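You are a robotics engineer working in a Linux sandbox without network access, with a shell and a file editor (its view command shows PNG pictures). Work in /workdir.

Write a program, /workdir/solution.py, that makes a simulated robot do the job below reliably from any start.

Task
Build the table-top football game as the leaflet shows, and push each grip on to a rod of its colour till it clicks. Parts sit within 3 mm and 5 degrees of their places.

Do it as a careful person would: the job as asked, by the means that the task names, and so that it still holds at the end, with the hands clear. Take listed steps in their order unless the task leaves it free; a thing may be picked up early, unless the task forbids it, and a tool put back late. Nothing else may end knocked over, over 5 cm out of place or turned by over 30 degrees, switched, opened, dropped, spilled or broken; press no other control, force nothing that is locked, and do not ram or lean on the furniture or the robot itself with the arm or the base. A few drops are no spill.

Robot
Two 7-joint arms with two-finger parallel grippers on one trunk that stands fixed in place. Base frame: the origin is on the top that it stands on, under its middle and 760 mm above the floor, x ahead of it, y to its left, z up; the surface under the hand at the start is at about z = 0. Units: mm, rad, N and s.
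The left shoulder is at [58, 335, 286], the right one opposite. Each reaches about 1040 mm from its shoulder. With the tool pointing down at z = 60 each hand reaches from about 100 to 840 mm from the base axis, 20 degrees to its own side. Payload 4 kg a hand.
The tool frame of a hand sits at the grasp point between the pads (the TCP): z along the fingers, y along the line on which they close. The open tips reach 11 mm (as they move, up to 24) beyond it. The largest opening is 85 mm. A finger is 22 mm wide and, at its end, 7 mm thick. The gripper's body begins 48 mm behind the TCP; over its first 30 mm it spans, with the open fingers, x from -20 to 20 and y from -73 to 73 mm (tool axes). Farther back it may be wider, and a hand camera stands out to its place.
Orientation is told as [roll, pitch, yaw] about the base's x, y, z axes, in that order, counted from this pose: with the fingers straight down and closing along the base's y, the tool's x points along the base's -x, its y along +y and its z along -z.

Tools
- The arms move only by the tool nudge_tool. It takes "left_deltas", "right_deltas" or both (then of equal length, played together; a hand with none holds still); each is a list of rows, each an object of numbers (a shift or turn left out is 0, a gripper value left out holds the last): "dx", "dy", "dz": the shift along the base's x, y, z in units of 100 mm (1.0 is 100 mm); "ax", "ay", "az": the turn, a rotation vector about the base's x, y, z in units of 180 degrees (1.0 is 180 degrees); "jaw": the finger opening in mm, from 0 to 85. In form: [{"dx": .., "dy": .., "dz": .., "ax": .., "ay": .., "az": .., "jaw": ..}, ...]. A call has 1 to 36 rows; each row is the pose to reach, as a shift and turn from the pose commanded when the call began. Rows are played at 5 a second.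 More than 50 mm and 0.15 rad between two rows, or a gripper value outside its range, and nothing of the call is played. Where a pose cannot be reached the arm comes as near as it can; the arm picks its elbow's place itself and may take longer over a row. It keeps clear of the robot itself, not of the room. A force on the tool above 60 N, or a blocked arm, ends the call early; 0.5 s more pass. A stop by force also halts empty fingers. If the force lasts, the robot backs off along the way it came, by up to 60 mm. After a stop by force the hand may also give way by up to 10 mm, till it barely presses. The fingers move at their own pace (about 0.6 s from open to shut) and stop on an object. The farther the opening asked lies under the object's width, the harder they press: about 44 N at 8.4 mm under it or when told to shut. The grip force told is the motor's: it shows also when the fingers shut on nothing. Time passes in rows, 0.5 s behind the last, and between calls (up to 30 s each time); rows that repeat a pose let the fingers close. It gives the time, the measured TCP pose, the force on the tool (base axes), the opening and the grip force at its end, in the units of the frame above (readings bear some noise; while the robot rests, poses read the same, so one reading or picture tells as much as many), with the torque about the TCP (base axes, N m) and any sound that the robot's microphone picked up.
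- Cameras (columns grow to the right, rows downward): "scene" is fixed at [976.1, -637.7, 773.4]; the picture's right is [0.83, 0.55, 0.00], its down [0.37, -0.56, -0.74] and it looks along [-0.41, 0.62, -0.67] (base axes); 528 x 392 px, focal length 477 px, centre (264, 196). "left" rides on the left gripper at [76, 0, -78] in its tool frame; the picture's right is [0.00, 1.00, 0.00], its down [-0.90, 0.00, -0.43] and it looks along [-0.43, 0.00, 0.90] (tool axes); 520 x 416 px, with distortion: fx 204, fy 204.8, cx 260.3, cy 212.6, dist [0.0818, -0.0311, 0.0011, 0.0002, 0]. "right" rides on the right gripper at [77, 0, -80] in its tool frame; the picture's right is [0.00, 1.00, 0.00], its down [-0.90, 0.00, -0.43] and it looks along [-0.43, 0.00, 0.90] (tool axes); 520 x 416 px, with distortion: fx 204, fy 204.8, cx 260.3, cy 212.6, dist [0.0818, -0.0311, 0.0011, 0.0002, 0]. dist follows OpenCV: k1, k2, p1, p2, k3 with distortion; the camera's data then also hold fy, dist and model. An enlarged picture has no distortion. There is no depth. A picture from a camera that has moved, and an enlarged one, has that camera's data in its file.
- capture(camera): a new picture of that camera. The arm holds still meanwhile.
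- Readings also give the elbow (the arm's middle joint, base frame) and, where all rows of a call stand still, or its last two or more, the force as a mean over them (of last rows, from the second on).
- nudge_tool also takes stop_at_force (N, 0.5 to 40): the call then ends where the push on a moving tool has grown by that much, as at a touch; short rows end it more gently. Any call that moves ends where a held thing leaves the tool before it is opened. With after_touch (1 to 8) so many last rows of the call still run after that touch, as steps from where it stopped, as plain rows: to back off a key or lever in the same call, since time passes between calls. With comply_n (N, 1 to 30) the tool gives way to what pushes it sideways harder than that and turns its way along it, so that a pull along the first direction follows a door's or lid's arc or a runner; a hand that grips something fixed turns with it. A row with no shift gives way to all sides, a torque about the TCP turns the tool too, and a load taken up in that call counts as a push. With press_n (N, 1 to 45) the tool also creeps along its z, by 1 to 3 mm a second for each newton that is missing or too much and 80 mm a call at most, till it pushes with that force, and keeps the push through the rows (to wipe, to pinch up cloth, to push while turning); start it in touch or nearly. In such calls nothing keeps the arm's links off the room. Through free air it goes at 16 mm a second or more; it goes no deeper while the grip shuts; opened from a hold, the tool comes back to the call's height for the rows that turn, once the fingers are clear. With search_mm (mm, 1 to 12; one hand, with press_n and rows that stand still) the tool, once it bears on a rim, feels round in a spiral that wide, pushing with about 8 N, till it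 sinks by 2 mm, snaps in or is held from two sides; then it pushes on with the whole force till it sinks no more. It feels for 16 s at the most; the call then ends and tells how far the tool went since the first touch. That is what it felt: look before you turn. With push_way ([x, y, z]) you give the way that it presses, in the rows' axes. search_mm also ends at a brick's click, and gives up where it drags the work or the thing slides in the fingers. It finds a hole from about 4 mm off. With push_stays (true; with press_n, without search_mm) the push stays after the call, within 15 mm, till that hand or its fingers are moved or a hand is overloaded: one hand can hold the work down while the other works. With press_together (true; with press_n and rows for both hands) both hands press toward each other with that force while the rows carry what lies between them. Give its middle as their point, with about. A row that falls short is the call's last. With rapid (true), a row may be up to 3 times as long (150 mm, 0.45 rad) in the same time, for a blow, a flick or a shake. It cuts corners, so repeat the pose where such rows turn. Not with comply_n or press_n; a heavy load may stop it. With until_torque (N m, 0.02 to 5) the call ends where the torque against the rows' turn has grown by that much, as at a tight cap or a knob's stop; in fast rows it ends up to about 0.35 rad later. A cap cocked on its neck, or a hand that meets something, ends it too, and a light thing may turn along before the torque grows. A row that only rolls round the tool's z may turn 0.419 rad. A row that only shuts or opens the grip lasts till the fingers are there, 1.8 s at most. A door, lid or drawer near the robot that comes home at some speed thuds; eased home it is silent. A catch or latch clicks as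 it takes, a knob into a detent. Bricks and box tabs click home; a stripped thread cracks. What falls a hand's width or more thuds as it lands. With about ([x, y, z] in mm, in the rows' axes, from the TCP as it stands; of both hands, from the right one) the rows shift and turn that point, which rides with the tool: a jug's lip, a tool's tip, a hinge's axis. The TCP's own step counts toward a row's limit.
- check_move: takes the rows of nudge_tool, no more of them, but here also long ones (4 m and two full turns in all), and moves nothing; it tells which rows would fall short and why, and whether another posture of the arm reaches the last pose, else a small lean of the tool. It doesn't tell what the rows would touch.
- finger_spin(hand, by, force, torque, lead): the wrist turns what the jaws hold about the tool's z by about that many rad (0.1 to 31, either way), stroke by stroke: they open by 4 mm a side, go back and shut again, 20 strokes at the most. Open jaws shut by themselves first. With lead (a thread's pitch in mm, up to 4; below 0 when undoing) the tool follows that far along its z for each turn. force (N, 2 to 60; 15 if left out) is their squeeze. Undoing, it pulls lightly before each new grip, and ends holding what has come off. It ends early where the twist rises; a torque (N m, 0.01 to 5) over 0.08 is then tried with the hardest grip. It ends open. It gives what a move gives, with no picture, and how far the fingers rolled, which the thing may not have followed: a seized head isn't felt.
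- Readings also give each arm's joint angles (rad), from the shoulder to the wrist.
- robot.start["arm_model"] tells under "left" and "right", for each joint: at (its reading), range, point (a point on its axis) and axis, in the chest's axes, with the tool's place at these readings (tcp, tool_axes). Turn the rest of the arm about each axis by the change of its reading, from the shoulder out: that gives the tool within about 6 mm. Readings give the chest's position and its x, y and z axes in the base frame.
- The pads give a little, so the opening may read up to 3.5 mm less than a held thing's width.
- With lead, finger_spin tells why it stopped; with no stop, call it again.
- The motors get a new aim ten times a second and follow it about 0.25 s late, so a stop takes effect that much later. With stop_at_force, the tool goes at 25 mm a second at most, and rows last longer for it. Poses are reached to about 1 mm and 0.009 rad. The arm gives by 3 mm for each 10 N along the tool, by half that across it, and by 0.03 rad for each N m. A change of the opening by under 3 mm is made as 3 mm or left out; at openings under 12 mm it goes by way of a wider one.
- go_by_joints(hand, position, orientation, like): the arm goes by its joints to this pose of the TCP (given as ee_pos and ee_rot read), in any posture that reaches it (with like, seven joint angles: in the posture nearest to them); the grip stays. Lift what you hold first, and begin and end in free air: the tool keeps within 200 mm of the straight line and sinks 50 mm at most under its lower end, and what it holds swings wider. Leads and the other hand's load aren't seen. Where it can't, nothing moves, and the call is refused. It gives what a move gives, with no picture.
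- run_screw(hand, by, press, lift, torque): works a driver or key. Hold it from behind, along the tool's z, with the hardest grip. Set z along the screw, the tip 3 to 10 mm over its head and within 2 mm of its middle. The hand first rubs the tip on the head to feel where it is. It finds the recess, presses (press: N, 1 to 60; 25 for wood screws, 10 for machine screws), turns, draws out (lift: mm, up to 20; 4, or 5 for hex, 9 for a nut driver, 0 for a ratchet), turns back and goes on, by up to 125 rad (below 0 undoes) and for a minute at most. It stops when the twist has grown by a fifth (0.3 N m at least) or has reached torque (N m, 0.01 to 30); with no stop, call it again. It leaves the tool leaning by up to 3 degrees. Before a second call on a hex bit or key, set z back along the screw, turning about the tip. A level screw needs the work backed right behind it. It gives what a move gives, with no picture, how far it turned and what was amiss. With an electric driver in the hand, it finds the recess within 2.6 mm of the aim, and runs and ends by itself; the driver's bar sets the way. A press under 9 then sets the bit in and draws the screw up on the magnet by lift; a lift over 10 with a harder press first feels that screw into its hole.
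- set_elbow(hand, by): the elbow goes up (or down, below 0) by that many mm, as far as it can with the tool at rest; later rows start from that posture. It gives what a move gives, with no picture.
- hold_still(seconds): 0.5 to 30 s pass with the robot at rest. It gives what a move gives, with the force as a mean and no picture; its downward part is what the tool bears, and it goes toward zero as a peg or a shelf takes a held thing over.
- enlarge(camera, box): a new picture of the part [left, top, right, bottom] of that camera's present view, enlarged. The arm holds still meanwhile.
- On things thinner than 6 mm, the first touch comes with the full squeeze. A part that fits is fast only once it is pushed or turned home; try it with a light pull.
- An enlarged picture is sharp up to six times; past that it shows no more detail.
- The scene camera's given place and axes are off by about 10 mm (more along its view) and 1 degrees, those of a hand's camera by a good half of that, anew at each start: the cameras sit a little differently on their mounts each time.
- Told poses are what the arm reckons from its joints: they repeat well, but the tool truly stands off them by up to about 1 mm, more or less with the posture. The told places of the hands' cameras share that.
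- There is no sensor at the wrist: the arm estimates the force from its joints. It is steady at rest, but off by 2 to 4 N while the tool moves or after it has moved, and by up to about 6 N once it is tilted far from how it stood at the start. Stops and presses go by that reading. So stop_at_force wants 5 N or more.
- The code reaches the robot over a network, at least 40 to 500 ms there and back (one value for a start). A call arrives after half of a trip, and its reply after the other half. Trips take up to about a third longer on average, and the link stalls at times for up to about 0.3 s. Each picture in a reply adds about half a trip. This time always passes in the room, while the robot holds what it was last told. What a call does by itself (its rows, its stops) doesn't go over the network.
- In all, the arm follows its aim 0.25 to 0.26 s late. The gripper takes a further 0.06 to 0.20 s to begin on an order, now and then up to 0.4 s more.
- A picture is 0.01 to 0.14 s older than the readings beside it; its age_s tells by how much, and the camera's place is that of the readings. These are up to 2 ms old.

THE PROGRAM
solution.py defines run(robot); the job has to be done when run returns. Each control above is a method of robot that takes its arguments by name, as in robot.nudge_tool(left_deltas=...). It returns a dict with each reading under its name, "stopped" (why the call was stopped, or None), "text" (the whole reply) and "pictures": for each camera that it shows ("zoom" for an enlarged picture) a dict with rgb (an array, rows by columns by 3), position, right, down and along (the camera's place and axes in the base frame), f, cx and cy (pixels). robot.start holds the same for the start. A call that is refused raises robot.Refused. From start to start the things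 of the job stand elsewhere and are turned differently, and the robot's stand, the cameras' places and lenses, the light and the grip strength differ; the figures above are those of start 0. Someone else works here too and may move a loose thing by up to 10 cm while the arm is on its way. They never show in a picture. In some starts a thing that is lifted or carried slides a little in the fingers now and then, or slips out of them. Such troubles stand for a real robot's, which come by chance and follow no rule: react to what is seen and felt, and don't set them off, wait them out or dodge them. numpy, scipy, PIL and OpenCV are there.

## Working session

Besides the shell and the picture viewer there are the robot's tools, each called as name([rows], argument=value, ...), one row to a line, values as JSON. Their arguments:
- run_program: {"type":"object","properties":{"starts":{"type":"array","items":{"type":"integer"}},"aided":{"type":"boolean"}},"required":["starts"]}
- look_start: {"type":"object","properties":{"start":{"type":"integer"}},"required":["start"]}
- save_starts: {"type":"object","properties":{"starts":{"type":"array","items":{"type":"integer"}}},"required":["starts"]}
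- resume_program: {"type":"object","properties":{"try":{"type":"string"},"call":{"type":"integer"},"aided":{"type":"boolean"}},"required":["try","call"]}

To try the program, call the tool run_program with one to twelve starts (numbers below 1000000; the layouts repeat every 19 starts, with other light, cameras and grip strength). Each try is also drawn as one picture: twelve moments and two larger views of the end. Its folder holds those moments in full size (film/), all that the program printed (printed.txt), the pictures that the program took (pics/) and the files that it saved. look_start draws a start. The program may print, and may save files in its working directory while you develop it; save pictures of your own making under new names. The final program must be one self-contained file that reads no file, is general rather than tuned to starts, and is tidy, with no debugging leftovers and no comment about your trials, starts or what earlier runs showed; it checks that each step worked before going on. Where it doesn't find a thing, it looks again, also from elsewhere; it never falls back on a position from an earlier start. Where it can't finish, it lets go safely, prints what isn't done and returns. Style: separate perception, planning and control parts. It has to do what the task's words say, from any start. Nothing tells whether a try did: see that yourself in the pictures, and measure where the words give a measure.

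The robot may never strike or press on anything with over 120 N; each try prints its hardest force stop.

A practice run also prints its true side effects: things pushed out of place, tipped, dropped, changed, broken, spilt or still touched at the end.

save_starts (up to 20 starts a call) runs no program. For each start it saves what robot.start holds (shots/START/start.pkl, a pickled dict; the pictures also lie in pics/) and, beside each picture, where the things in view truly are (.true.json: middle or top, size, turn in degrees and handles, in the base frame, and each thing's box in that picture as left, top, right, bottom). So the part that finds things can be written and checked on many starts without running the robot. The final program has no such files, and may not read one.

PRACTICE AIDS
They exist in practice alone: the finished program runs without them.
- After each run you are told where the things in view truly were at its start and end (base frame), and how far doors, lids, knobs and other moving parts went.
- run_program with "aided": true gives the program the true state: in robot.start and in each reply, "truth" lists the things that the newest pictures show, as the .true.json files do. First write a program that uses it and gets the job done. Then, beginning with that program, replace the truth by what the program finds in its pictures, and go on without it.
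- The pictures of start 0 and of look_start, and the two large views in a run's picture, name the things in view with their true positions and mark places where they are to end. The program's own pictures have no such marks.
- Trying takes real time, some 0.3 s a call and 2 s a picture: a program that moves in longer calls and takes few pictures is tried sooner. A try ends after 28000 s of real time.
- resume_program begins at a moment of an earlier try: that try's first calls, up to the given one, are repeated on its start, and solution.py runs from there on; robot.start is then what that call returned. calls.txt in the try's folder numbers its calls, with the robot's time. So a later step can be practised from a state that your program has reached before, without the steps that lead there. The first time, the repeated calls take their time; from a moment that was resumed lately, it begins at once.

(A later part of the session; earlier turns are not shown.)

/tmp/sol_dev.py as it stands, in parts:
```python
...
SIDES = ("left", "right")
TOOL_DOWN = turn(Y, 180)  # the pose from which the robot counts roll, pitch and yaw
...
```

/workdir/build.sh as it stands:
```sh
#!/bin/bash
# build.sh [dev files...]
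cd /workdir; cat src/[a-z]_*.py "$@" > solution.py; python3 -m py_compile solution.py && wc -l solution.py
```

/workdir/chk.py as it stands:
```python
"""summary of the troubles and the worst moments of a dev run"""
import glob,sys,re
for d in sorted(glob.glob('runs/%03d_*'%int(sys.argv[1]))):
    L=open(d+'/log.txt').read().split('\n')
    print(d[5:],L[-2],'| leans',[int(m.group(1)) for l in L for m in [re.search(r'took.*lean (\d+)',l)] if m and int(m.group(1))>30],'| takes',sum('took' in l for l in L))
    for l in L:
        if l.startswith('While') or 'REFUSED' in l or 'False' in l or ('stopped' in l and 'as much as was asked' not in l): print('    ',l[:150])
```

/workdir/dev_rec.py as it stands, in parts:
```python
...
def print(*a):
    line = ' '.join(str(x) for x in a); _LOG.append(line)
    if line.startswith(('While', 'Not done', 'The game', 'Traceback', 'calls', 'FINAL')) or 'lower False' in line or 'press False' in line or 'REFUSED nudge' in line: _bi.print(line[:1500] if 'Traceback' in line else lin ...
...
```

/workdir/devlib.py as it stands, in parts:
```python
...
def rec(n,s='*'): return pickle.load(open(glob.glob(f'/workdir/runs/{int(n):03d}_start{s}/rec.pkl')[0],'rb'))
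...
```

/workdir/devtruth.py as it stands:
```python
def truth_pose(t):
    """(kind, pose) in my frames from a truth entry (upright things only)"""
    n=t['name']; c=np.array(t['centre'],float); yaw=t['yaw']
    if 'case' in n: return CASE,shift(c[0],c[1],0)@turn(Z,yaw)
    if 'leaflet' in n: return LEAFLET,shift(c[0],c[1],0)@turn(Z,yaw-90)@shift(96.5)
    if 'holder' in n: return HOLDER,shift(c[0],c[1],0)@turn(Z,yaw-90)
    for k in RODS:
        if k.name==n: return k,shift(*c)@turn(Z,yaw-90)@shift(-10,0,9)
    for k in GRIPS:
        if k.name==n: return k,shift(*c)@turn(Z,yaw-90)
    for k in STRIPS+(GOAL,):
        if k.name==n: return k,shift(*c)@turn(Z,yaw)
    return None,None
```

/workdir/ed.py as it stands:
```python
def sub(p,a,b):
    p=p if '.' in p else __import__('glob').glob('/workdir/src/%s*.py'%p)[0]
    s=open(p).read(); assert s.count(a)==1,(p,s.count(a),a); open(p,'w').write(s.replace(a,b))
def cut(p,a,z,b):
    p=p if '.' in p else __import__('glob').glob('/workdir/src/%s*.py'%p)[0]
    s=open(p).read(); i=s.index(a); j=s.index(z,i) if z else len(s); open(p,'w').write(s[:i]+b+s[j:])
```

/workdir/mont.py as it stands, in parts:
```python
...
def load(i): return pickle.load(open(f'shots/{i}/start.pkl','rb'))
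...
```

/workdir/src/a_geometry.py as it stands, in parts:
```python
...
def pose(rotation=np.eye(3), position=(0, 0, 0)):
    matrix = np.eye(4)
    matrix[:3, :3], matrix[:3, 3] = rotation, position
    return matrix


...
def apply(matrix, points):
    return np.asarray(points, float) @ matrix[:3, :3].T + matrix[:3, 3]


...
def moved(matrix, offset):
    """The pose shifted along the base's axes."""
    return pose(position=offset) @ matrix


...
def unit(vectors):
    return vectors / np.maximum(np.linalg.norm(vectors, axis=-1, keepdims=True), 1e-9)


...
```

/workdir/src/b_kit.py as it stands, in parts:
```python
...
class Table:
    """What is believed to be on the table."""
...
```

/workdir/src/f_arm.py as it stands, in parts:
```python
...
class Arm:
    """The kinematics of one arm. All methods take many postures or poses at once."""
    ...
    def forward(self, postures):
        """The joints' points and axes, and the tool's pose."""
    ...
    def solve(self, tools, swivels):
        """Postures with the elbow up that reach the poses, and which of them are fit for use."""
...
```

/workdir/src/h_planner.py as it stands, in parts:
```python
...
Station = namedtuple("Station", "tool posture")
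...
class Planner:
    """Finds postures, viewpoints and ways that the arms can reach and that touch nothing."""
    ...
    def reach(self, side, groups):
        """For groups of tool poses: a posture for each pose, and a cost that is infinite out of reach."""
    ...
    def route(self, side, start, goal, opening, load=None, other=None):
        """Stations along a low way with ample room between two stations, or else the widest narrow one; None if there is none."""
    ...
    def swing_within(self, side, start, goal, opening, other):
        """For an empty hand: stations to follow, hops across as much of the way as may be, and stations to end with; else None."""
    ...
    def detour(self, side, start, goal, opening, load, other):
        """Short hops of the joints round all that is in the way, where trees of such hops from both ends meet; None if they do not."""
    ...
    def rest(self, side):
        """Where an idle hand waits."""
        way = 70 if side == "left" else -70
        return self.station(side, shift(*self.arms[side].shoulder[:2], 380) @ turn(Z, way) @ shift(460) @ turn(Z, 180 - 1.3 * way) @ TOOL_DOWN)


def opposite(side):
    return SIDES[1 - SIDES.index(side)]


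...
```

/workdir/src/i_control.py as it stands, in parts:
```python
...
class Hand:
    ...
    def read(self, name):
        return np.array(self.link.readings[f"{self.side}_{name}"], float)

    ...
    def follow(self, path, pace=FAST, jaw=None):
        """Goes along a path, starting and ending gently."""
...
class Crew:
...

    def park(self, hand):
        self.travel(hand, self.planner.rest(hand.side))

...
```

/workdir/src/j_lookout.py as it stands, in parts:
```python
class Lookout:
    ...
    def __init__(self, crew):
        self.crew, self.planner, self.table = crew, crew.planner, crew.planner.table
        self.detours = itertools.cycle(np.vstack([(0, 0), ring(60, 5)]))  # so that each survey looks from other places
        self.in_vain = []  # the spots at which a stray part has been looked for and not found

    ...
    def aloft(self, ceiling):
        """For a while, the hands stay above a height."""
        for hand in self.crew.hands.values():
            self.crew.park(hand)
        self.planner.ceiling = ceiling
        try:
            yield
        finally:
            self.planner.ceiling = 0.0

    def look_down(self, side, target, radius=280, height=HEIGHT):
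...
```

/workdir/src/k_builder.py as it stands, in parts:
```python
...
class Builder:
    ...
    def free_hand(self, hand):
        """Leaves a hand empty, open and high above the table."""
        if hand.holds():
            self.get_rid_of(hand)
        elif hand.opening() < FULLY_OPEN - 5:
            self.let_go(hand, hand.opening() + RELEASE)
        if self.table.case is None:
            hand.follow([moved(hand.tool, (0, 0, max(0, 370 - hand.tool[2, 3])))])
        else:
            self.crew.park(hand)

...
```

```bash
cd /workdir && for s in 130 127 125 129 121; do echo "--- $s"; grep -n -B5 -A3 "did not get hold" runs/038_start$s/log.txt | cut -c1-260; done
```

```text
--- 130
3-   35 refind_case  case             s0.99 v1.00 d[-0.1  0.6  0.4  0.   0.   1. ] err(0.9 -0.4 0.4|0.0)
4-  stock leaflet(1.1 3.6 -0.7|0.2) reddefe(-0.1 -0.1 -0.0|-0.3) redatta(-0.2 0.2 -0.1|-0.3) bluedef(-0.2 0.2 0.0|-0.0) blueatt(-1.2 0.2 -0.0|-0.1) rodhold(0.9 0.6 0.0|-0.1) goal(0.6 -0.5 -0.5|0.2) goal(-0.4 -0.3 -0.4|0.2) siderai(-0.5 -1.2 -0.1|-0.5) siderai(
5-== making room round the case call 53 t 130
6-   59 best_from    red end bar      s0.82 v1.00 d[-0.2 -0.7  0.  -0.  -0.  -0. ] err(-0.0 -0.8 -0.1|-0.3)
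7-   59 best_from    red end bar      s0.82 v1.00 d[-0.2 -0.7  0.  -0.  -0.  -0. ] err(-0.0 -0.8 -0.1|-0.3)
8:While making room round the case: the fingers did not get hold of the red end bar.
9-   72 refind_case  case             s0.99 v1.00 d[ 0.1  0.6 -0.3  0.   0.2 -1. ] err(1.1 -0.4 -0.3|-0.0)
10-  stock leaflet(2.5 -0.5 0.0|1.0) reddefe(-0.1 0.1 0.0|-0.4) redatta(0.1 3.3 -0.1|-0.2) bluedef(-0.2 0.4 -0.0|-0.1) blueatt(-0.7 0.4 -0.0|0.3) rodhold(0.4 3.5 0.0|-0.2) goal(-0.3 -0.2 -0.5|0.2) goal(0.5 -0.3 -0.4|0.3) siderai(-0.1 -0.8 -0.0|-0.3) siderai(-0
11-   [105] stray red end bar views 6 s0.80 at [784. 127.   6.] up [-0.    0.04  1.  ] true [(784.0, 126.0, 6.0, 0)] 8s
--- 127
162-  lower True [-0.44 -0.55 -1.14] [0.6 1.6 2.6]
163-  406 sits         side rail        s0.57 v0.87 d[-0.1 -0.2 -0.3 -0.   0.  -0.1] err(0.2 -0.7 -0.1|0.5)
164-== fitting the side rail call 406 t 915
165-  411 best_from    side rail        s0.70 v0.71 d[-1.1 -0.7 -0.1 -0.   0.  -0.1] err(-2.2 0.1 -0.1|-0.4)
166-  411 best_from    side rail        s0.70 v0.71 d[-1.1 -0.7 -0.1 -0.   0.  -0.1] err(-2.2 0.1 -0.1|-0.4)
167:While fitting the side rail: the fingers did not get hold of the side rail.
168-  424 refind_case  case             s0.98 v0.86 d[-0.1 -0.7  0.2 -0.   0.1 -0.5] err(-1.2 0.5 0.2|0.5)
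169-  stock leaflet(-0.3 4.0 -0.7|0.1) rodhold(-1.1 1.0 0.1|-0.4) redendb(1.5 -1.2 -0.2|-0.2) blueend(1.0 -2.1 -0.1|-0.3) redgrip(-1.5 0.3 0.0|-179.5) redgrip(1.4 -1.8 0.1|0.1) bluegri(-2.2 1.7 -0.0|179.3) bluegri(-1.8 2.1 -0.0|179.5)
170-  stock 
--- 125
102-   [340] stray blue grip views 6 None true [(411.0, -85.0, 8.0, 90)] 0s
103-   [355] stray blue end bar views 6 s0.41 at [653. 451.   8.] up [ 0.   -1.    0.04] true [(660.0, 452.0, 8.0, 90)] 7s
104-== fitting the blue end bar call 355 t 863
105-  357 best_from    blue end bar     s0.42 v0.72 d[-3.4  0.2 -0.  -0.  -0.  -0.9] err(3.4 -1.4 -2.1|-0.5)
106-  357 best_from    blue end bar     s0.30 v0.69 d[ 1.4  0.1 -0.  -0.  -0.  -1. ] err(-1.5 -1.3 -2.1|-0.5)
107:While fitting the blue end bar: the fingers did not get hold of the blue end bar.
108-  369 refind_case  case             s0.98 v0.80 d[-0.7 -0.6 -0.  -0.   0.1  0.1] err(0.3 0.4 -0.0|0.1)
109-  stock leaflet(0.0 1.5 -1.1|0.0) rodhold(-0.3 0.2 -0.1|0.3) redendb(0.8 0.9 -0.1|-0.0) blueend(0.9 -2.0 -2.1|-0.1) redgrip(-1.5 0.3 0.0|-179.5) redgrip(-0.8 0.2 -0.0|-179.3) bluegri(-0.4 0.4 -0.0|-179.3) bluegri(-1.1 0.7 -0.0|-178.9)
110-   [402] stray blue end bar views 6 s0.79 at [660. 453.   8.] up [ 0.    1.   -0.02] true [(660.0, 453.0, 8.0, 90)] 8s
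--- 129
12-   70 best_from    goal             s0.77 v1.00 d[ 0.7 -1.  -0.6 -0.1 -0.2 -0.3] err(1.1 -1.2 -0.9|0.4)
13-   70 best_from    goal             s0.78 v1.00 d[ 0.7 -1.  -0.5 -0.1 -0.2 -0.3] err(1.1 -1.2 -0.9|0.4)
14-   70 best_from    goal             s0.50 v1.00 d[-0.8  1.  -0.6  0.1  0.1 -0.3] err(1.2 -1.2 -0.9|-179.7)
15-   70 best_from    goal             s0.50 v1.00 d[-0.8  1.  -0.6  0.1  0.1 -0.3] err(1.2 -1.2 -0.9|-179.7)
16-   [71 nudge_tool] stopped in row 20 (right hand): the force on the tool changed by as much as was asked; the commanded pose now lies on the row's line, as far along as the tool got | stopped in row 20 (right hand): the force on the tool changed by as much 
17:While fitting the goal: the fingers did not get hold of the goal.
18-   81 refind_case  case             s0.99 v1.00 d[-0.7  0.6 -0.6  0.   0.1 -0.2] err(-0.1 -1.4 -0.6|-0.2)
19-  stock leaflet(4.6 7.8 0.0|1.0) reddefe(0.9 -0.2 -0.0|-0.7) redatta(1.6 -0.9 -0.0|-0.6) bluedef(-1.6 0.6 -0.0|-0.5) blueatt(-2.7 1.8 -0.1|-0.3) rodhold(1.1 0.0 0.0|-0.7) goal(0.7 0.3 -0.3|0.6) goal(0.2 -0.4 -0.4|-0.4) siderai(-0.7 -0.7 -0.1|-0.1) siderai(0
20-   [118] stray goal views 6 s0.60 at [625. -53.  20.] up [-0. -0.  1.] true [(624.0, -53.0, 21.0, 0)] 38s
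--- 121
118-  lower True [ 0.01 -0.17  0.09] [0.7 1.  0.6]
119-  231 sits         side rail        s0.76 v0.88 d[-1.8 -0.3 -0.   0.   0.  -0.1] err(2.8 -0.5 0.6|-0.1)
120-== fitting the blue end bar call 231 t 540
121-  234 best_from    blue end bar     s0.98 v1.00 d[-0.7  0.  -0.   0.  -0.   0. ] err(-0.8 1.9 -0.1|-0.3)
122-  234 best_from    blue end bar     s0.98 v1.00 d[-0.7  0.  -0.   0.  -0.   0. ] err(-0.8 1.9 -0.1|-0.3)
123:While fitting the blue end bar: the fingers did not get hold of the blue end bar.
124-  247 refind_case  case             s0.98 v0.76 d[ 0.8 -0.3 -0.3  0.   0.1 -0.1] err(-0.2 -1.3 -0.3|-0.1)
125-  stock leaflet(4.4 -7.8 0.0|-1.0) redendb(1.2 2.8 0.0|0.1) blueend(0.0 2.3 -0.0|-0.3) redgrip(-1.1 -1.6 -0.1|-0.2) redgrip(0.0 0.6 0.0|-179.2) bluegri(-1.6 0.7 -0.0|-179.3) bluegri(-2.0 1.1 -0.0|-179.9)
126-  stock 
```

```bash
cd /workdir && export OMP_NUM_THREADS=1; cat > t_starts.py <<'EOF'
exec(open('devlib.py').read())
import re,os
if not os.path.exists('v/starts.pkl'):
    S={}
    for f in glob.glob('shots/*/start.pkl'): S[int(f.split('/')[1])]=pickle.load(open(f,'rb'))
    for f in glob.glob('runs/*/rec.pkl'):
        n=int(re.search(r'start(\d+)',f).group(1))
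        if n not in S:
            try: s=pickle.load(open(f,'rb'))['start']
            except Exception: continue
            if s['time']==0: S[n]=s
    for s in S.values():
        for p in s['pictures'].values(): p['rgb']=p['rgb'][:,:,:0]
    pickle.dump(S,open('v/starts.pkl','wb'))
S=pickle.load(open('v/starts.pkl','rb'))
if __name__=='__main__':
    print(len(S))
    for side in SIDES:
        Pp=np.array([s[side+'_ee_pos'] for s in S.values()]); J=np.array([s[side+'_joint angles'] for s in S.values()])
        print(side,Pp.min(0),Pp.max(0),J.min(0),J.max(0))
    L=[]
    for n,s in S.items():
        for side in SIDES:
            A=Arm(s['arm_model'][side],s); t=pose(Rotation.from_euler('xyz',s[side+'_ee_rot']).as_matrix(),s[side+'_ee_pos'])@TOOL_DOWN
            L.append((np.linalg.norm(apply(moved(t,(0,0,370-t[2,3])),A.wrist)-A.shoulder).round(),n,n%19,side,s[side+'_ee_pos'],A.shoulder.round(),s[side+'_joint angles']))
    for l in sorted(L,key=lambda l:-l[0])[:12]: print(*l)
EOF
python3 t_starts.py
```

```text
74
left [372.4 -87.6 248.9] [543.  450.4 360. ] [-0.79 -0.78 -1.77  0.62 -0.44  1.18 -2.78] [1.87 0.86 1.26 1.74 0.73 1.77 2.77]
right [ 207.  -781.8  249.7] [ 497.2 -102.   358.8] [-1.04  0.07 -1.41  1.33 -0.3   1.2  -2.58] [0.49 0.66 1.11 1.68 0.65 1.58 2.56]
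745.0 127 13 left [536.5, -87.6, 272.1] [ 64. 334. 286.] [0.757, 0.862, 0.134, 0.641, -0.101, 1.644, 2.464]
739.0 51 13 left [538.0, -72.9, 291.8] [ 64. 334. 286.] [0.702, 0.838, 0.009, 0.625, -0.007, 1.679, 2.449]
732.0 91 15 left [540.5, -57.4, 309.6] [ 64. 334. 286.] [0.674, 0.812, -0.009, 0.62, 0.007, 1.709, 2.464]
731.0 15 15 left [540.7, -55.0, 296.7] [ 63. 334. 286.] [0.679, 0.801, 0.019, 0.681, -0.014, 1.66, 2.475]
731.0 4 4 left [541.2, -54.2, 305.7] [ 63. 334. 286.] [0.672, 0.805, 0.0, 0.646, 0.0, 1.689, 2.47]
730.0 23 4 left [540.9, -53.9, 284.6] [ 63. 334. 286.] [0.672, 0.798, 0.002, 0.728, 0.0, 1.616, 2.47]
728.0 88 12 left [541.3, -47.9, 283.9] [ 63. 334. 286.] [0.632, 0.789, -0.091, 0.752, 0.065, 1.602, 2.449]
708.0 13 13 left [543.0, -4.0, 291.4] [ 63. 335. 286.] [0.51, 0.721, -0.23, 0.873, 0.154, 1.564, 2.457]
692.0 108 13 left [452.7, -81.3, 357.2] [ 64. 334. 286.] [0.836, 0.658, 0.079, 0.757, -0.049, 1.726, 2.36]
691.0 50 12 left [451.8, -81.9, 288.9] [ 64. 334. 286.] [0.82, 0.651, 0.028, 0.991, -0.017, 1.501, 2.346]
661.0 32 13 left [459.7, -18.1, 360.0] [ 62. 335. 286.] [0.379, 0.639, -0.771, 0.941, 0.431, 1.698, 2.157]
656.0 107 12 left [459.7, -9.1, 263.2] [ 63. 334. 286.] [0.646, 0.55, -0.098, 1.257, 0.052, 1.337, 2.402]
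```

```bash
cd /workdir && export OMP_NUM_THREADS=1; cat > t_first.py <<'EOF'
exec(open('t_starts.py').read().split("if __name__")[0])
import collections
def first(s,height,ceiling,pull):
    P=Planner(s,Table()); P.ceiling=ceiling; st={}; out=[]
    for side in SIDES:
        A=P.arms[side]; t=pose(Rotation.from_euler('xyz',s[side+'_ee_rot']).as_matrix(),s[side+'_ee_pos'])@TOOL_DOWN; q=np.array(s[side+'_joint angles'])
        up=max(0,height-t[2,3]); t=moved(t,up*Z+pull*up*unit((A.shoulder-t[:3,3])*(1,1,0)))
        for _ in range(30):
            pts,ax,f=A.forward(q[None]); e=np.r_[t[:3,3]-f[0,:3,3],300*Rotation.from_matrix(t[:3,:3]@f[0,:3,:3].T).as_rotvec()]
            J=np.c_[np.cross(ax[0],f[0,:3,3]-pts[0]),300*ax[0]].T; q=q+J.T@np.linalg.solve(J@J.T+100*np.eye(6),e)
        st[side]=Station(t,q)
    for side in SIDES:
        goal=P.rest(side); r=P.swing_within(side,st[side],goal,85,st[opposite(side)]); bend=st[side].posture[3]
        if r:
            way=[st[side]]+r[0]; q=np.linspace(way[-1].posture,r[1][-1].posture,30); z=P.arms[side].forward(q)[2][:,2,3].min(); how='swing' if not r[0] else 'lift+swing'
        else:
            w=P.route(side,st[side],goal,85,None,st[opposite(side)]); how='route'
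            if not w: w=P.detour(side,st[side],goal,85,None,st[opposite(side)]); how='detour' if w else 'NONE'
            z=min(x.tool[2,3] for x in w) if w else 0
        out.append((how,z,bend)); st[side]=goal
    return out
for args in ((370,0,0),(330,275,0),(345,275,0.3)):
    L=[o for n,s in S.items() for o in first(s,*args)]
    print(args,collections.Counter(l[0] for l in L),'lowest',np.sort([l[1] for l in L])[:5].round(),'elbow',np.sort([l[2] for l in L])[:5])
EOF
time python3 t_first.py
```

```text
(370, 0, 0) Counter({'swing': 148}) lowest [340. 350. 351. 351. 352.] elbow [-0.24  0.05  0.2   0.22  0.22]
(330, 275, 0) Counter({'swing': 138, 'lift+swing': 10}) lowest [328. 328. 329. 329. 330.] elbow [0.34 0.43 0.52 0.53 0.53]
(345, 275, 0.3) Counter({'swing': 147, 'lift+swing': 1}) lowest [333. 334. 335. 336. 336.] elbow [0.49 0.51 0.54 0.56 0.58]
real	0m20.052s
user	0m19.835s
sys	0m0.172s
```

```bash
cd /workdir && export OMP_NUM_THREADS=1; cat > /tmp/e.py <<'EOF'
from ed import *
sub('k_builder', '''            hand.follow([moved(hand.tool, (0, 0, max(0, 370 - hand.tool[2, 3])))])
''', '''            self.crew.rise(hand, self.lookout.ABOVE_ALL + 45)
''')
sub('i_control', '''    def park(self, hand):
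''', '''    def rise(self, hand, height):
        """Takes a hand that is below a height well above it, drawing it in a little so that it stays within reach."""
        inward = unit((self.planner.arms[hand.side].shoulder - hand.tool[:3, 3]) * (1, 1, 0))
        if hand.tool[2, 3] < height:
            hand.follow([moved(hand.tool, (height + 25 - hand.tool[2, 3]) * (Z + 0.3 * inward))])

    def park(self, hand):
''')
sub('j_lookout', '''        self.detours = itertools''', '''        self.planner.ceiling = self.ABOVE_ALL
        self.detours = itertools''')
sub('j_lookout', '''        """For a while, the hands stay above a height."""''', '''        """For a while, the hands stay above a height; they go on doing so as long as the table is not known."""''')
sub('j_lookout', '''            self.planner.ceiling = 0.0
''', '''            self.planner.ceiling = 0.0 if self.table.things else ceiling
''')
EOF
PYTHONPATH=. python3 /tmp/e.py; grep -n "ceiling" src/*.py
```

```text
src/h_planner.py:25:        self.ceiling = 0.0  # while the table is not known, the hands stay above this height
src/h_planner.py:59:        room = np.min([room, (hand[..., 2] - radii).min(1) - self.ceiling - 1.2,
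src/j_lookout.py:12:        self.planner.ceiling = self.ABOVE_ALL
src/j_lookout.py:17:    def aloft(self, ceiling):
src/j_lookout.py:21:        self.planner.ceiling = ceiling
src/j_lookout.py:25:            self.planner.ceiling = 0.0 if self.table.things else ceiling
```

```bash
cd /workdir && export OMP_NUM_THREADS=1; cat > /tmp/e.py <<'EOF'
from ed import *
sub('j_lookout', '''        self.planner.ceiling = self.ABOVE_ALL
''', '')
sub('j_lookout', '''        """For a while, the hands stay above a height; they go on doing so as long as the table is not known."""
''', '''        """For a while, the hands stay above a height."""
        self.planner.ceiling = 0.0 if self.table.things else ceiling
''')
sub('j_lookout', '''            self.planner.ceiling = 0.0 if self.table.things else ceiling
''', '''            self.planner.ceiling = 0.0
''')
EOF
PYTHONPATH=. python3 /tmp/e.py; sed -n 12,28p src/j_lookout.py; sed -i 's/up=max(0,height-t\[2,3\])/up=(height-t[2,3])*(t[2,3]<height-25)/; s/for args in .*/for args in ((345,275,0.3),):/' t_first.py; python3 t_first.py; cp -r src bak/src_p; ./build.sh devtruth.py dev_rec.py
```

```text
        self.detours = itertools.cycle(np.vstack([(0, 0), ring(60, 5)]))  # so that each survey looks from other places
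        self.in_vain = []  # the spots at which a stray part has been looked for and not found

    @contextlib.contextmanager
    def aloft(self, ceiling):
        """For a while, the hands stay above a height."""
        self.planner.ceiling = 0.0 if self.table.things else ceiling
        for hand in self.crew.hands.values():
            self.crew.park(hand)
        self.planner.ceiling = ceiling
        try:
            yield
        finally:
            self.planner.ceiling = 0.0

    def look_down(self, side, target, radius=280, height=HEIGHT):
        hand = self.crew.alone(side)
(345, 275, 0.3) Counter({'swing': 140, 'lift+swing': 8}) lowest [327. 327. 327. 327. 328.] elbow [0.49 0.51 0.54 0.56 0.58]
2582 solution.py
```

run_program(starts=[127,51,300,301,302,303,304,305,306,307], aided=true)

```text
start 127: the program ran to its end; ended at 1090 s after 509 calls; force stops 0; side effects: none; picture: runs/039_start127/film.png
truly, at the start (base frame, mm): football game case middle [461.0, -305.0, 41.0], turned -42.0 degrees; red defence rod middle [200.0, -530.0, 34.0], turned 54.0 degrees; blue attack rod middle [238.0, -446.0, 34.0], turned -126.0 degrees; red attack rod middle [173.0, -566.0, 34.0], turned 54.0 degrees; blue defence rod middle [211.0, -482.0, 34.0], turned -126.0 degrees; goal middle [607.0, 33.0, 21.0], turned 66.0 degrees; side rail middle [622.0, -123.0, 6.0], turned 135.0 degrees; red end bar middle [756.0, -113.0, 6.0], turned 132.0 degrees; goal middle [555.0, 103.0, 21.0], turned 42.0 degrees; side rail middle [658.0, -100.0, 6.0], turned 133.0 degrees; blue end bar middle [802.0, -71.0, 6.0], turned 142.0 degrees; red grip middle [381.0, -479.0, 8.0], turned 39.0 degrees; blue grip middle [304.0, -348.0, 8.0], turned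 -135.0 degrees; red grip middle [445.0, -463.0, 8.0], turned 37.0 degrees; blue grip middle [272.0, -288.0, 8.0], turned -136.0 degrees; football game leaflet middle [245.0, -68.0, 133.0], turned 45.0 degrees
truly, at the end (base frame, mm): football game case middle [462.0, -305.0, 41.0], turned -41.0 degrees; red defence rod middle [388.0, -253.0, 40.0], turned -42.0 degrees; blue attack rod middle [446.0, -278.0, 40.0], turned 139.0 degrees; red attack rod middle [478.0, -333.0, 40.0], turned -42.0 degrees; blue defence rod middle [536.0, -357.0, 40.0], turned 138.0 degrees; goal middle [347.0, -204.0, 33.0], turned 139.0 degrees; side rail middle [409.0, -365.0, 60.0], turned 139.0 degrees; red end bar middle [355.0, -210.0, 72.0], turned 48.0 degrees; goal middle [577.0, -406.0, 33.0], turned -41.0 degrees; side rail middle [514.0, -245.0, 60.0], turned 139.0 degrees; blue end bar middle [569.0, -399.0, 72.0], turned 48.0 degrees; red grip middle [400.0, -420.0, 49.0], turned -42.0 degrees; blue grip middle [523.0, -190.0, 49.0], turned 139.0 degrees; red grip middle [311.0, -340.0, 49.0], turned -42.0 degrees; blue grip middle [614.0, -269.0, 49.0], turned 138.0 degrees
The game is built.
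calls 509 cpu 189

start 51: the program ran to its end; ended at 1290 s after 559 calls; force stops 0; side effects: none; picture: runs/039_start51/film.png
truly, at the start (base frame, mm): football game case middle [461.0, -305.0, 41.0], turned -42.0 degrees; red defence rod middle [200.0, -530.0, 34.0], turned 54.0 degrees; blue attack rod middle [238.0, -446.0, 34.0], turned -126.0 degrees; red attack rod middle [174.0, -566.0, 34.0], turned 54.0 degrees; blue defence rod middle [211.0, -482.0, 34.0], turned -126.0 degrees; goal middle [607.0, 34.0, 21.0], turned 66.0 degrees; side rail middle [622.0, -123.0, 6.0], turned 135.0 degrees; red end bar middle [756.0, -113.0, 6.0], turned 132.0 degrees; goal middle [555.0, 103.0, 21.0], turned 42.0 degrees; side rail middle [658.0, -100.0, 6.0], turned 133.0 degrees; blue end bar middle [802.0, -71.0, 6.0], turned 142.0 degrees; red grip middle [381.0, -479.0, 8.0], turned 39.0 degrees; blue grip middle [304.0, -348.0, 8.0], turned -135.0 degrees; red grip middle [445.0, -463.0, 8.0], turned 37.0 degrees; blue grip middle [272.0, -288.0, 8.0], turned -135.0 degrees; football game leaflet middle [245.0, -68.0, 133.0], turned 45.0 degrees
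truly, at the end (base frame, mm): football game case middle [462.0, -305.0, 41.0], turned -42.0 degrees; red defence rod middle [388.0, -252.0, 40.0], turned -42.0 degrees; blue attack rod middle [447.0, -277.0, 40.0], turned 138.0 degrees; red attack rod middle [478.0, -332.0, 40.0], turned -42.0 degrees; blue defence rod middle [536.0, -356.0, 40.0], turned 138.0 degrees; goal middle [348.0, -203.0, 33.0], turned 138.0 degrees; side rail middle [409.0, -364.0, 60.0], turned 138.0 degrees; red end bar middle [356.0, -209.0, 72.0], turned 48.0 degrees; goal middle [576.0, -406.0, 33.0], turned -42.0 degrees; side rail middle [515.0, -245.0, 60.0], turned 138.0 degrees; blue end bar middle [569.0, -399.0, 72.0], turned 48.0 degrees; red grip middle [310.0, -339.0, 49.0], turned -42.0 degrees; blue grip middle [525.0, -189.0, 49.0], turned 138.0 degrees; red grip middle [400.0, -419.0, 49.0], turned -42.0 degrees; rod holder middle [206.0, -505.0, 23.0], turned 54.0 degrees
While fitting the blue end bar: the part has slipped out of the right hand.
The game is built.
calls 559 cpu 217

start 300: the program ran to its end; ended at 1155 s after 542 calls; force stops 0; side effects: none; picture: runs/039_start300/film.png
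truly, at the start (base frame, mm): football game case middle [495.0, -389.0, 41.0], turned 45.0 degrees; red defence rod middle [176.0, -573.0, 34.0], turned 31.0 degrees; blue attack rod middle [243.0, -509.0, 34.0], turned -149.0 degrees; red attack rod middle [137.0, -596.0, 34.0], turned 31.0 degrees; blue defence rod middle [204.0, -533.0, 34.0], turned -149.0 degrees; goal middle [669.0, -117.0, 21.0], turned 42.0 degrees; side rail middle [666.0, -212.0, 6.0], turned 127.0 degrees; red end bar middle [796.0, -233.0, 6.0], turned 128.0 degrees; goal middle [738.0, -84.0, 21.0], turned 50.0 degrees; side rail middle [628.0, -457.0, 6.0], turned -145.0 degrees; blue end bar middle [858.0, -166.0, 6.0], turned 134.0 degrees; red grip middle [500.0, -599.0, 8.0], turned 33.0 degrees; blue grip middle [331.0, -364.0, 8.0], turned -133.0 degrees; red grip middle [425.0, -663.0, 8.0], turned 47.0 degrees; blue grip middle [308.0, -403.0, 8.0], turned -141.0 degrees; football game leaflet middle [300.0, -163.0, 133.0], turned 45.0 degrees
truly, at the end (base frame, mm): football game case middle [495.0, -389.0, 41.0], turned 45.0 degrees; red defence rod middle [438.0, -459.0, 40.0], turned 45.0 degrees; blue attack rod middle [467.0, -403.0, 40.0], turned -135.0 degrees; red attack rod middle [524.0, -376.0, 40.0], turned 45.0 degrees; blue defence rod middle [551.0, -318.0, 40.0], turned -135.0 degrees; goal middle [386.0, -497.0, 33.0], turned -135.0 degrees; side rail middle [551.0, -445.0, 60.0], turned 45.0 degrees; red end bar middle [394.0, -490.0, 72.0], turned -45.0 degrees; goal middle [603.0, -281.0, 33.0], turned 45.0 degrees; side rail middle [439.0, -332.0, 60.0], turned 45.0 degrees; blue end bar middle [596.0, -288.0, 72.0], turned 135.0 degrees; red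 grip middle [606.0, -459.0, 49.0], turned 45.0 degrees; blue grip middle [469.0, -235.0, 49.0], turned -135.0 degrees; red grip middle [520.0, -543.0, 49.0], turned 45.0 degrees; blue grip middle [385.0, -320.0, 49.0], turned -135.0 degrees; rod holder middle [190.0, -553.0, 23.0], turned 31.0 degrees
While fitting the red end bar: the part has slipped out of the right hand.
The game is built.
calls 542 cpu 173

start 301: the program ran to its end; ended at 1089 s after 516 calls; force stops 0; side effects: none; picture: runs/039_start301/film.png
truly, at the start (base frame, mm): football game case middle [625.0, 25.0, 41.0], turned 90.0 degrees; red defence rod middle [607.0, -320.0, 34.0], turned 84.0 degrees; blue attack rod middle [596.0, -229.0, 34.0], turned -96.0 degrees; red attack rod middle [602.0, -365.0, 34.0], turned 84.0 degrees; blue defence rod middle [591.0, -273.0, 34.0], turned -96.0 degrees; goal middle [447.0, 314.0, 21.0], turned 111.0 degrees; side rail middle [633.0, 251.0, 6.0], turned -177.0 degrees; red end bar middle [779.0, 30.0, 6.0], turned 81.0 degrees; goal middle [453.0, 431.0, 21.0], turned 118.0 degrees; side rail middle [670.0, 297.0, 6.0], turned -180.0 degrees; blue end bar middle [705.0, 398.0, 6.0], turned 146.0 degrees; red grip middle [759.0, -109.0, 8.0], turned 89.0 degrees; blue grip middle [502.0, -62.0, 8.0], turned -103.0 degrees; red grip middle [756.0, -222.0, 8.0], turned 77.0 degrees; blue grip middle [488.0, -117.0, 8.0], turned -94.0 degrees; football game leaflet middle [335.0, 29.0, 133.0], turned 92.0 degrees
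truly, at the end (base frame, mm): football game case middle [625.0, 25.0, 41.0], turned 90.0 degrees; red defence rod middle [635.0, -65.0, 40.0], turned 90.0 degrees; blue attack rod middle [614.0, -5.0, 40.0], turned -90.0 degrees; red attack rod middle [635.0, 55.0, 40.0], turned 90.0 degrees; blue defence rod middle [615.0, 116.0, 40.0], turned -90.0 degrees; goal middle [625.0, -128.0, 33.0], turned -90.0 degrees; side rail middle [706.0, 25.0, 60.0], turned 90.0 degrees; red end bar middle [625.0, -118.0, 72.0], turned 180.0 degrees; goal middle [625.0, 178.0, 33.0], turned 90.0 degrees; side rail middle [545.0, 25.0, 60.0], turned 90.0 degrees; blue end bar middle [625.0, 168.0, 72.0], turned 180.0 degrees; red grip middle [752.0, -65.0, 49.0], turned 90.0 degrees; blue grip middle [497.0, -4.0, 49.0], turned -90.0 degrees; red grip middle [752.0, 55.0, 49.0], turned 90.0 degrees; blue grip middle [498.0, 116.0, 49.0], turned -90.0 degrees
The game is built.
calls 516 cpu 163

start 302: the program ran to its end; ended at 1093 s after 479 calls; force stops 0; side effects: none; picture: runs/039_start302/film.png
truly, at the start (base frame, mm): football game case middle [525.0, 25.0, 41.0], turned 90.0 degrees; red defence rod middle [514.0, -339.0, 34.0], turned 85.0 degrees; blue attack rod middle [502.0, -248.0, 34.0], turned -95.0 degrees; red attack rod middle [510.0, -384.0, 34.0], turned 85.0 degrees; blue defence rod middle [498.0, -292.0, 34.0], turned -95.0 degrees; goal middle [424.0, 372.0, 21.0], turned 85.0 degrees; side rail middle [540.0, 267.0, 6.0], turned -180.0 degrees; red end bar middle [590.0, 360.0, 6.0], turned -180.0 degrees; goal middle [334.0, 438.0, 21.0], turned 84.0 degrees; side rail middle [486.0, 317.0, 6.0], turned -176.0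 degrees; blue end bar middle [629.0, 441.0, 6.0], turned -170.0 degrees; red grip middle [692.0, -20.0, 8.0], turned 74.0 degrees; blue grip middle [398.0, -155.0, 8.0], turned -81.0 degrees; red grip middle [677.0, -72.0, 8.0], turned 103.0 degrees; blue grip middle [384.0, -113.0, 8.0], turned -99.0 degrees; football game leaflet middle [221.0, 25.0, 133.0], turned 90.0 degrees
truly, at the end (base frame, mm): football game case middle [525.0, 25.0, 41.0], turned 90.0 degrees; red defence rod middle [535.0, -65.0, 40.0], turned 90.0 degrees; blue attack rod middle [515.0, -5.0, 40.0], turned -90.0 degrees; red attack rod middle [535.0, 56.0, 40.0], turned 90.0 degrees; blue defence rod middle [515.0, 115.0, 40.0], turned -90.0 degrees; goal middle [525.0, -127.0, 33.0], turned -90.0 degrees; side rail middle [605.0, 25.0, 60.0], turned 90.0 degrees; red end bar middle [525.0, -118.0, 72.0], turned -180.0 degrees; goal middle [526.0, 178.0, 33.0], turned 90.0 degrees; side rail middle [445.0, 25.0, 60.0], turned -90.0 degrees; blue end bar middle [525.0, 168.0, 72.0], turned -180.0 degrees; red grip middle [652.0, 56.0, 49.0], turned 90.0 degrees; blue grip middle [398.0, -4.0, 49.0], turned -90.0 degrees; red grip middle [652.0, -65.0, 49.0], turned 90.0 degrees; blue grip middle [398.0, 115.0, 49.0], turned -90.0 degrees
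The game is built.
calls 479 cpu 153

start 303: the program ran to its end; ended at 979 s after 454 calls; force stops 0; side effects: none; picture: runs/039_start303/film.png
truly, at the start (base frame, mm): football game case middle [525.0, 25.0, 41.0], turned 90.0 degrees; red defence rod middle [616.0, -344.0, 34.0], turned 90.0 degrees; blue attack rod middle [595.0, -254.0, 34.0], turned -90.0 degrees; red attack rod middle [616.0, -389.0, 34.0], turned 90.0 degrees; blue defence rod middle [596.0, -299.0, 34.0], turned -90.0 degrees; goal middle [332.0, 372.0, 21.0], turned 74.0 degrees; side rail middle [519.0, 260.0, 6.0], turned -180.0 degrees; red end bar middle [609.0, 358.0, 6.0], turned -178.0 degrees; goal middle [450.0, 427.0, 21.0], turned 67.0 degrees; side rail middle [520.0, 315.0, 6.0], turned 179.0 degrees; blue end bar middle [612.0, 431.0, 6.0], turned -168.0 degrees; red grip middle [665.0, -124.0, 8.0], turned 60.0 degrees; blue grip middle [375.0, -168.0, 8.0], turned -89.0 degrees; red grip middle [609.0, -205.0, 8.0], turned 91.0 degrees; blue grip middle [363.0, 14.0, 8.0], turned -107.0 degrees; football game leaflet middle [221.0, 25.0, 133.0], turned 90.0 degrees
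truly, at the end (base frame, mm): football game case middle [525.0, 26.0, 41.0], turned 90.0 degrees; red defence rod middle [535.0, -65.0, 40.0], turned 90.0 degrees; blue attack rod middle [515.0, -5.0, 40.0], turned -90.0 degrees; red attack rod middle [535.0, 56.0, 40.0], turned 90.0 degrees; blue defence rod middle [514.0, 116.0, 40.0], turned -90.0 degrees; goal middle [526.0, 178.0, 33.0], turned 90.0 degrees; side rail middle [445.0, 26.0, 60.0], turned 90.0 degrees; red end bar middle [525.0, -117.0, 72.0], turned 180.0 degrees; goal middle [525.0, -127.0, 33.0], turned -90.0 degrees; side rail middle [606.0, 25.0, 60.0], turned 90.0 degrees; blue end bar middle [525.0, 169.0, 72.0], turned 180.0 degrees; red grip middle [652.0, -65.0, 49.0], turned 90.0 degrees; blue grip middle [397.0, 117.0, 49.0], turned -90.0 degrees; red grip middle [652.0, 55.0, 49.0], turned 90.0 degrees; blue grip middle [398.0, -5.0, 49.0], turned -90.0 degrees
The game is built.
calls 454 cpu 174

start 304: the program ran to its end; ended at 1132 s after 497 calls; force stops 0; side effects: none; picture: runs/039_start304/film.png
truly, at the start (base frame, mm): football game case middle [525.0, 25.0, 41.0], turned 90.0 degrees; red defence rod middle [443.0, -338.0, 34.0], turned 96.0 degrees; blue attack rod middle [414.0, -251.0, 34.0], turned -84.0 degrees; red attack rod middle [447.0, -383.0, 34.0], turned 96.0 degrees; blue defence rod middle [419.0, -295.0, 34.0], turned -84.0 degrees; goal middle [334.0, 385.0, 21.0], turned 104.0 degrees; side rail middle [684.0, 91.0, 6.0], turned -74.0 degrees; red end bar middle [599.0, 367.0, 6.0], turned 174.0 degrees; goal middle [438.0, 404.0, 21.0], turned 79.0 degrees; side rail middle [530.0, 311.0, 6.0], turned 178.0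 degrees; blue end bar middle [607.0, 428.0, 6.0], turned -171.0 degrees; red grip middle [700.0, -101.0, 8.0], turned 97.0 degrees; blue grip middle [403.0, -161.0, 8.0], turned -83.0 degrees; red grip middle [668.0, -196.0, 8.0], turned 80.0 degrees; blue grip middle [371.0, -40.0, 8.0], turned -79.0 degrees; football game leaflet middle [235.0, 36.0, 133.0], turned 89.0 degrees
truly, at the end (base frame, mm): football game case middle [525.0, 25.0, 41.0], turned 90.0 degrees; red defence rod middle [535.0, -65.0, 40.0], turned 90.0 degrees; blue attack rod middle [515.0, -5.0, 40.0], turned -90.0 degrees; red attack rod middle [535.0, 56.0, 40.0], turned 90.0 degrees; blue defence rod middle [515.0, 115.0, 40.0], turned -90.0 degrees; goal middle [525.0, 178.0, 33.0], turned 90.0 degrees; side rail middle [445.0, 25.0, 60.0], turned -90.0 degrees; red end bar middle [525.0, -118.0, 72.0], turned -180.0 degrees; goal middle [525.0, -127.0, 33.0], turned -90.0 degrees; side rail middle [605.0, 26.0, 60.0], turned 90.0 degrees; blue end bar middle [525.0, 168.0, 72.0], turned -180.0 degrees; red grip middle [652.0, -65.0, 49.0], turned 90.0 degrees; blue grip middle [398.0, 116.0, 49.0], turned -90.0 degrees; red grip middle [652.0, 56.0, 49.0], turned 90.0 degrees; blue grip middle [398.0, -4.0, 49.0], turned -90.0 degrees
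The game is built.
calls 497 cpu 171

start 305: the program ran to its end; ended at 1077 s after 468 calls; force stops 0; side effects: none; picture: runs/039_start305/film.png
truly, at the start (base frame, mm): football game case middle [475.0, 25.0, 41.0], turned 90.0 degrees; red defence rod middle [468.0, -305.0, 34.0], turned 91.0 degrees; blue attack rod middle [446.0, -215.0, 34.0], turned -89.0 degrees; red attack rod middle [468.0, -350.0, 34.0], turned 91.0 degrees; blue defence rod middle [447.0, -260.0, 34.0], turned -89.0 degrees; goal middle [369.0, 361.0, 21.0], turned 93.0 degrees; side rail middle [459.0, 253.0, 6.0], turned -177.0 degrees; red end bar middle [634.0, 91.0, 6.0], turned -107.0 degrees; goal middle [259.0, 367.0, 21.0], turned 66.0 degrees; side rail middle [508.0, 304.0, 6.0], turned -177.0 degrees; blue end bar middle [567.0, 366.0, 6.0], turned -168.0 degrees; red grip middle [644.0, -64.0, 8.0], turned 98.0 degrees; blue grip middle [344.0, -80.0, 8.0], turned -77.0 degrees; red grip middle [647.0, -198.0, 8.0], turned 117.0 degrees; blue grip middle [338.0, -119.0, 8.0], turned -87.0 degrees; rod holder middle [457.0, -282.0, 23.0], turned 91.0 degrees
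truly, at the end (base frame, mm): football game case middle [475.0, 25.0, 41.0], turned 90.0 degrees; red defence rod middle [485.0, -65.0, 40.0], turned 90.0 degrees; blue attack rod middle [465.0, -5.0, 40.0], turned -90.0 degrees; red attack rod middle [486.0, 55.0, 40.0], turned 90.0 degrees; blue defence rod middle [465.0, 115.0, 40.0], turned -90.0 degrees; goal middle [475.0, -128.0, 33.0], turned -90.0 degrees; side rail middle [395.0, 25.0, 60.0], turned 90.0 degrees; red end bar middle [475.0, -118.0, 72.0], turned 180.0 degrees; goal middle [475.0, 178.0, 33.0], turned 90.0 degrees; side rail middle [555.0, 25.0, 60.0], turned 90.0 degrees; blue end bar middle [475.0, 168.0, 72.0], turned 180.0 degrees; red grip middle [602.0, -65.0, 49.0], turned 90.0 degrees; blue grip middle [348.0, 115.0, 49.0], turned -90.0 degrees; red grip middle [603.0, 55.0, 49.0], turned 90.0 degrees; blue grip middle [348.0, -5.0, 49.0], turned -90.0 degrees
The game is built.
calls 468 cpu 156

start 306: the program ran to its end; ended at 887 s after 456 calls; force stops 0; side effects: none; picture: runs/039_start306/film.png
truly, at the start (base frame, mm): football game case middle [525.0, 25.0, 41.0], turned 90.0 degrees; red defence rod middle [440.0, -345.0, 34.0], turned 96.0 degrees; blue attack rod middle [410.0, -258.0, 34.0], turned -84.0 degrees; red attack rod middle [444.0, -390.0, 34.0], turned 96.0 degrees; blue defence rod middle [415.0, -303.0, 34.0], turned -84.0 degrees; goal middle [336.0, 386.0, 21.0], turned 77.0 degrees; side rail middle [552.0, 237.0, 6.0], turned -177.0 degrees; red end bar middle [608.0, 367.0, 6.0], turned -174.0 degrees; goal middle [450.0, 413.0, 21.0], turned 105.0 degrees; side rail middle [407.0, 312.0, 6.0], turned -177.0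 degrees; blue end bar middle [604.0, 439.0, 6.0], turned 174.0 degrees; red grip middle [704.0, -89.0, 8.0], turned 89.0 degrees; blue grip middle [373.0, -160.0, 8.0], turned -91.0 degrees; red grip middle [679.0, -161.0, 8.0], turned 103.0 degrees; blue grip middle [401.0, -61.0, 8.0], turned -122.0 degrees; football game leaflet middle [235.0, 40.0, 133.0], turned 90.0 degrees
truly, at the end (base frame, mm): football game case middle [525.0, 26.0, 41.0], turned 90.0 degrees; red defence rod middle [536.0, -65.0, 40.0], turned 90.0 degrees; blue attack rod middle [515.0, -5.0, 40.0], turned -90.0 degrees; red attack rod middle [536.0, 55.0, 40.0], turned 90.0 degrees; blue defence rod middle [515.0, 116.0, 40.0], turned -90.0 degrees; goal middle [525.0, 178.0, 33.0], turned 90.0 degrees; side rail middle [606.0, 26.0, 60.0], turned 90.0 degrees; red end bar middle [525.0, -117.0, 72.0], turned -180.0 degrees; goal middle [526.0, -128.0, 33.0], turned -90.0 degrees; side rail middle [446.0, 25.0, 60.0], turned 90.0 degrees; blue end bar middle [524.0, 168.0, 72.0], turned -180.0 degrees; red grip middle [653.0, -65.0, 49.0], turned 90.0 degrees; blue grip middle [398.0, -5.0, 49.0], turned -90.0 degrees; red grip middle [653.0, 55.0, 49.0], turned 90.0 degrees; blue grip middle [398.0, 116.0, 49.0], turned -90.0 degrees
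The game is built.
calls 456 cpu 144

start 307: the program ran to its end; ended at 1011 s after 467 calls; force stops 0; side effects: none; picture: runs/039_start307/film.png
truly, at the start (base frame, mm): football game case middle [475.0, -25.0, 41.0], turned 90.0 degrees; red defence rod middle [504.0, -353.0, 34.0], turned 96.0 degrees; blue attack rod middle [475.0, -266.0, 34.0], turned -84.0 degrees; red attack rod middle [508.0, -398.0, 34.0], turned 96.0 degrees; blue defence rod middle [479.0, -311.0, 34.0], turned -84.0 degrees; goal middle [348.0, 326.0, 21.0], turned 87.0 degrees; side rail middle [503.0, 186.0, 6.0], turned -178.0 degrees; red end bar middle [548.0, 320.0, 6.0], turned 176.0 degrees; goal middle [339.0, 405.0, 21.0], turned 86.0 degrees; side rail middle [389.0, 269.0, 6.0], turned -178.0 degrees; blue end bar middle [565.0, 399.0, 6.0], turned -174.0 degrees; red grip middle [596.0, -77.0, 8.0], turned 60.0 degrees; blue grip middle [324.0, -133.0, 8.0], turned -69.0 degrees; red grip middle [645.0, -240.0, 8.0], turned 54.0 degrees; blue grip middle [327.0, -170.0, 8.0], turned -90.0 degrees; rod holder middle [491.0, -332.0, 23.0], turned 96.0 degrees
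truly, at the end (base frame, mm): football game case middle [475.0, -25.0, 41.0], turned 90.0 degrees; red defence rod middle [485.0, -115.0, 40.0], turned 90.0 degrees; blue attack rod middle [465.0, -55.0, 40.0], turned -90.0 degrees; red attack rod middle [485.0, 5.0, 40.0], turned 90.0 degrees; blue defence rod middle [464.0, 65.0, 40.0], turned -90.0 degrees; goal middle [476.0, 128.0, 33.0], turned 90.0 degrees; side rail middle [395.0, -25.0, 60.0], turned 90.0 degrees; red end bar middle [474.0, -168.0, 72.0], turned 180.0 degrees; goal middle [475.0, -178.0, 33.0], turned -90.0 degrees; side rail middle [555.0, -25.0, 60.0], turned 90.0 degrees; blue end bar middle [475.0, 118.0, 72.0], turned 180.0 degrees; red grip middle [602.0, 6.0, 49.0], turned 90.0 degrees; blue grip middle [347.0, 66.0, 49.0], turned -90.0 degrees; red grip middle [602.0, -115.0, 49.0], turned 90.0 degrees; blue grip middle [348.0, -55.0, 49.0], turned -90.0 degrees
The game is built.
calls 467 cpu 176
```

```bash
cd /workdir && export OMP_NUM_THREADS=1; python3 chk.py 39; python3 - <<'EOF'
exec(open('devlib.py').read())
R=rec(39,51)
for name,kw,r in R['log'][::-1]:
    if not isinstance(r,str) and r.get('truth'):
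        G=[(t['name'],t['centre']) for t in r['truth'] if 'grip' in t['name']]
        if len(G)==4: print(r['time'],R['log'][-1][2]['time'],G); break
EOF
grep -c "press True" runs/039_start51/log.txt
```

```text
039_start127 calls 509 cpu 189 | leans [] | takes 18
039_start300 calls 542 cpu 173 | leans [45] | takes 16
        [264 nudge_tool] stopped in row 6 (right hand): the held thing left the tool; the commanded pose is now the measured one | stopped in row 6 (right 
     While fitting the red end bar: the part has slipped out of the right hand.
039_start301 calls 516 cpu 163 | leans [35] | takes 17
039_start302 calls 479 cpu 153 | leans [] | takes 16
039_start303 calls 454 cpu 174 | leans [] | takes 15
039_start304 calls 497 cpu 171 | leans [] | takes 15
039_start305 calls 468 cpu 156 | leans [] | takes 15
039_start306 calls 456 cpu 144 | leans [] | takes 15
039_start307 calls 467 cpu 176 | leans [] | takes 15
039_start51 calls 559 cpu 217 | leans [] | takes 17
        [267 nudge_tool] stopped in row 6 (right hand): the held thing left the tool; the commanded pose is now the measured one | stopped in row 6 (right 
     While fitting the blue end bar: the part has slipped out of the right hand.
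1290.1 1290.1 [('red grip', [310.0, -339.0, 49.0]), ('blue grip', [525.0, -189.0, 49.0]), ('red grip', [400.0, -419.0, 49.0]), ('blue grip', [614.0, -269.0, 49.0])]
4
```

```bash
cd /workdir && ./build.sh && cp solution.py bak/solution_clean2.py && grep -c "truth\|pickle\|open(" solution.py; tail -4 solution.py
```

```text
2471 solution.py
0

def run(robot):
    left_undone = Builder(robot).build()
    print("Not done: " + "; ".join(left_undone) + "." if left_undone else "The game is built.")
```

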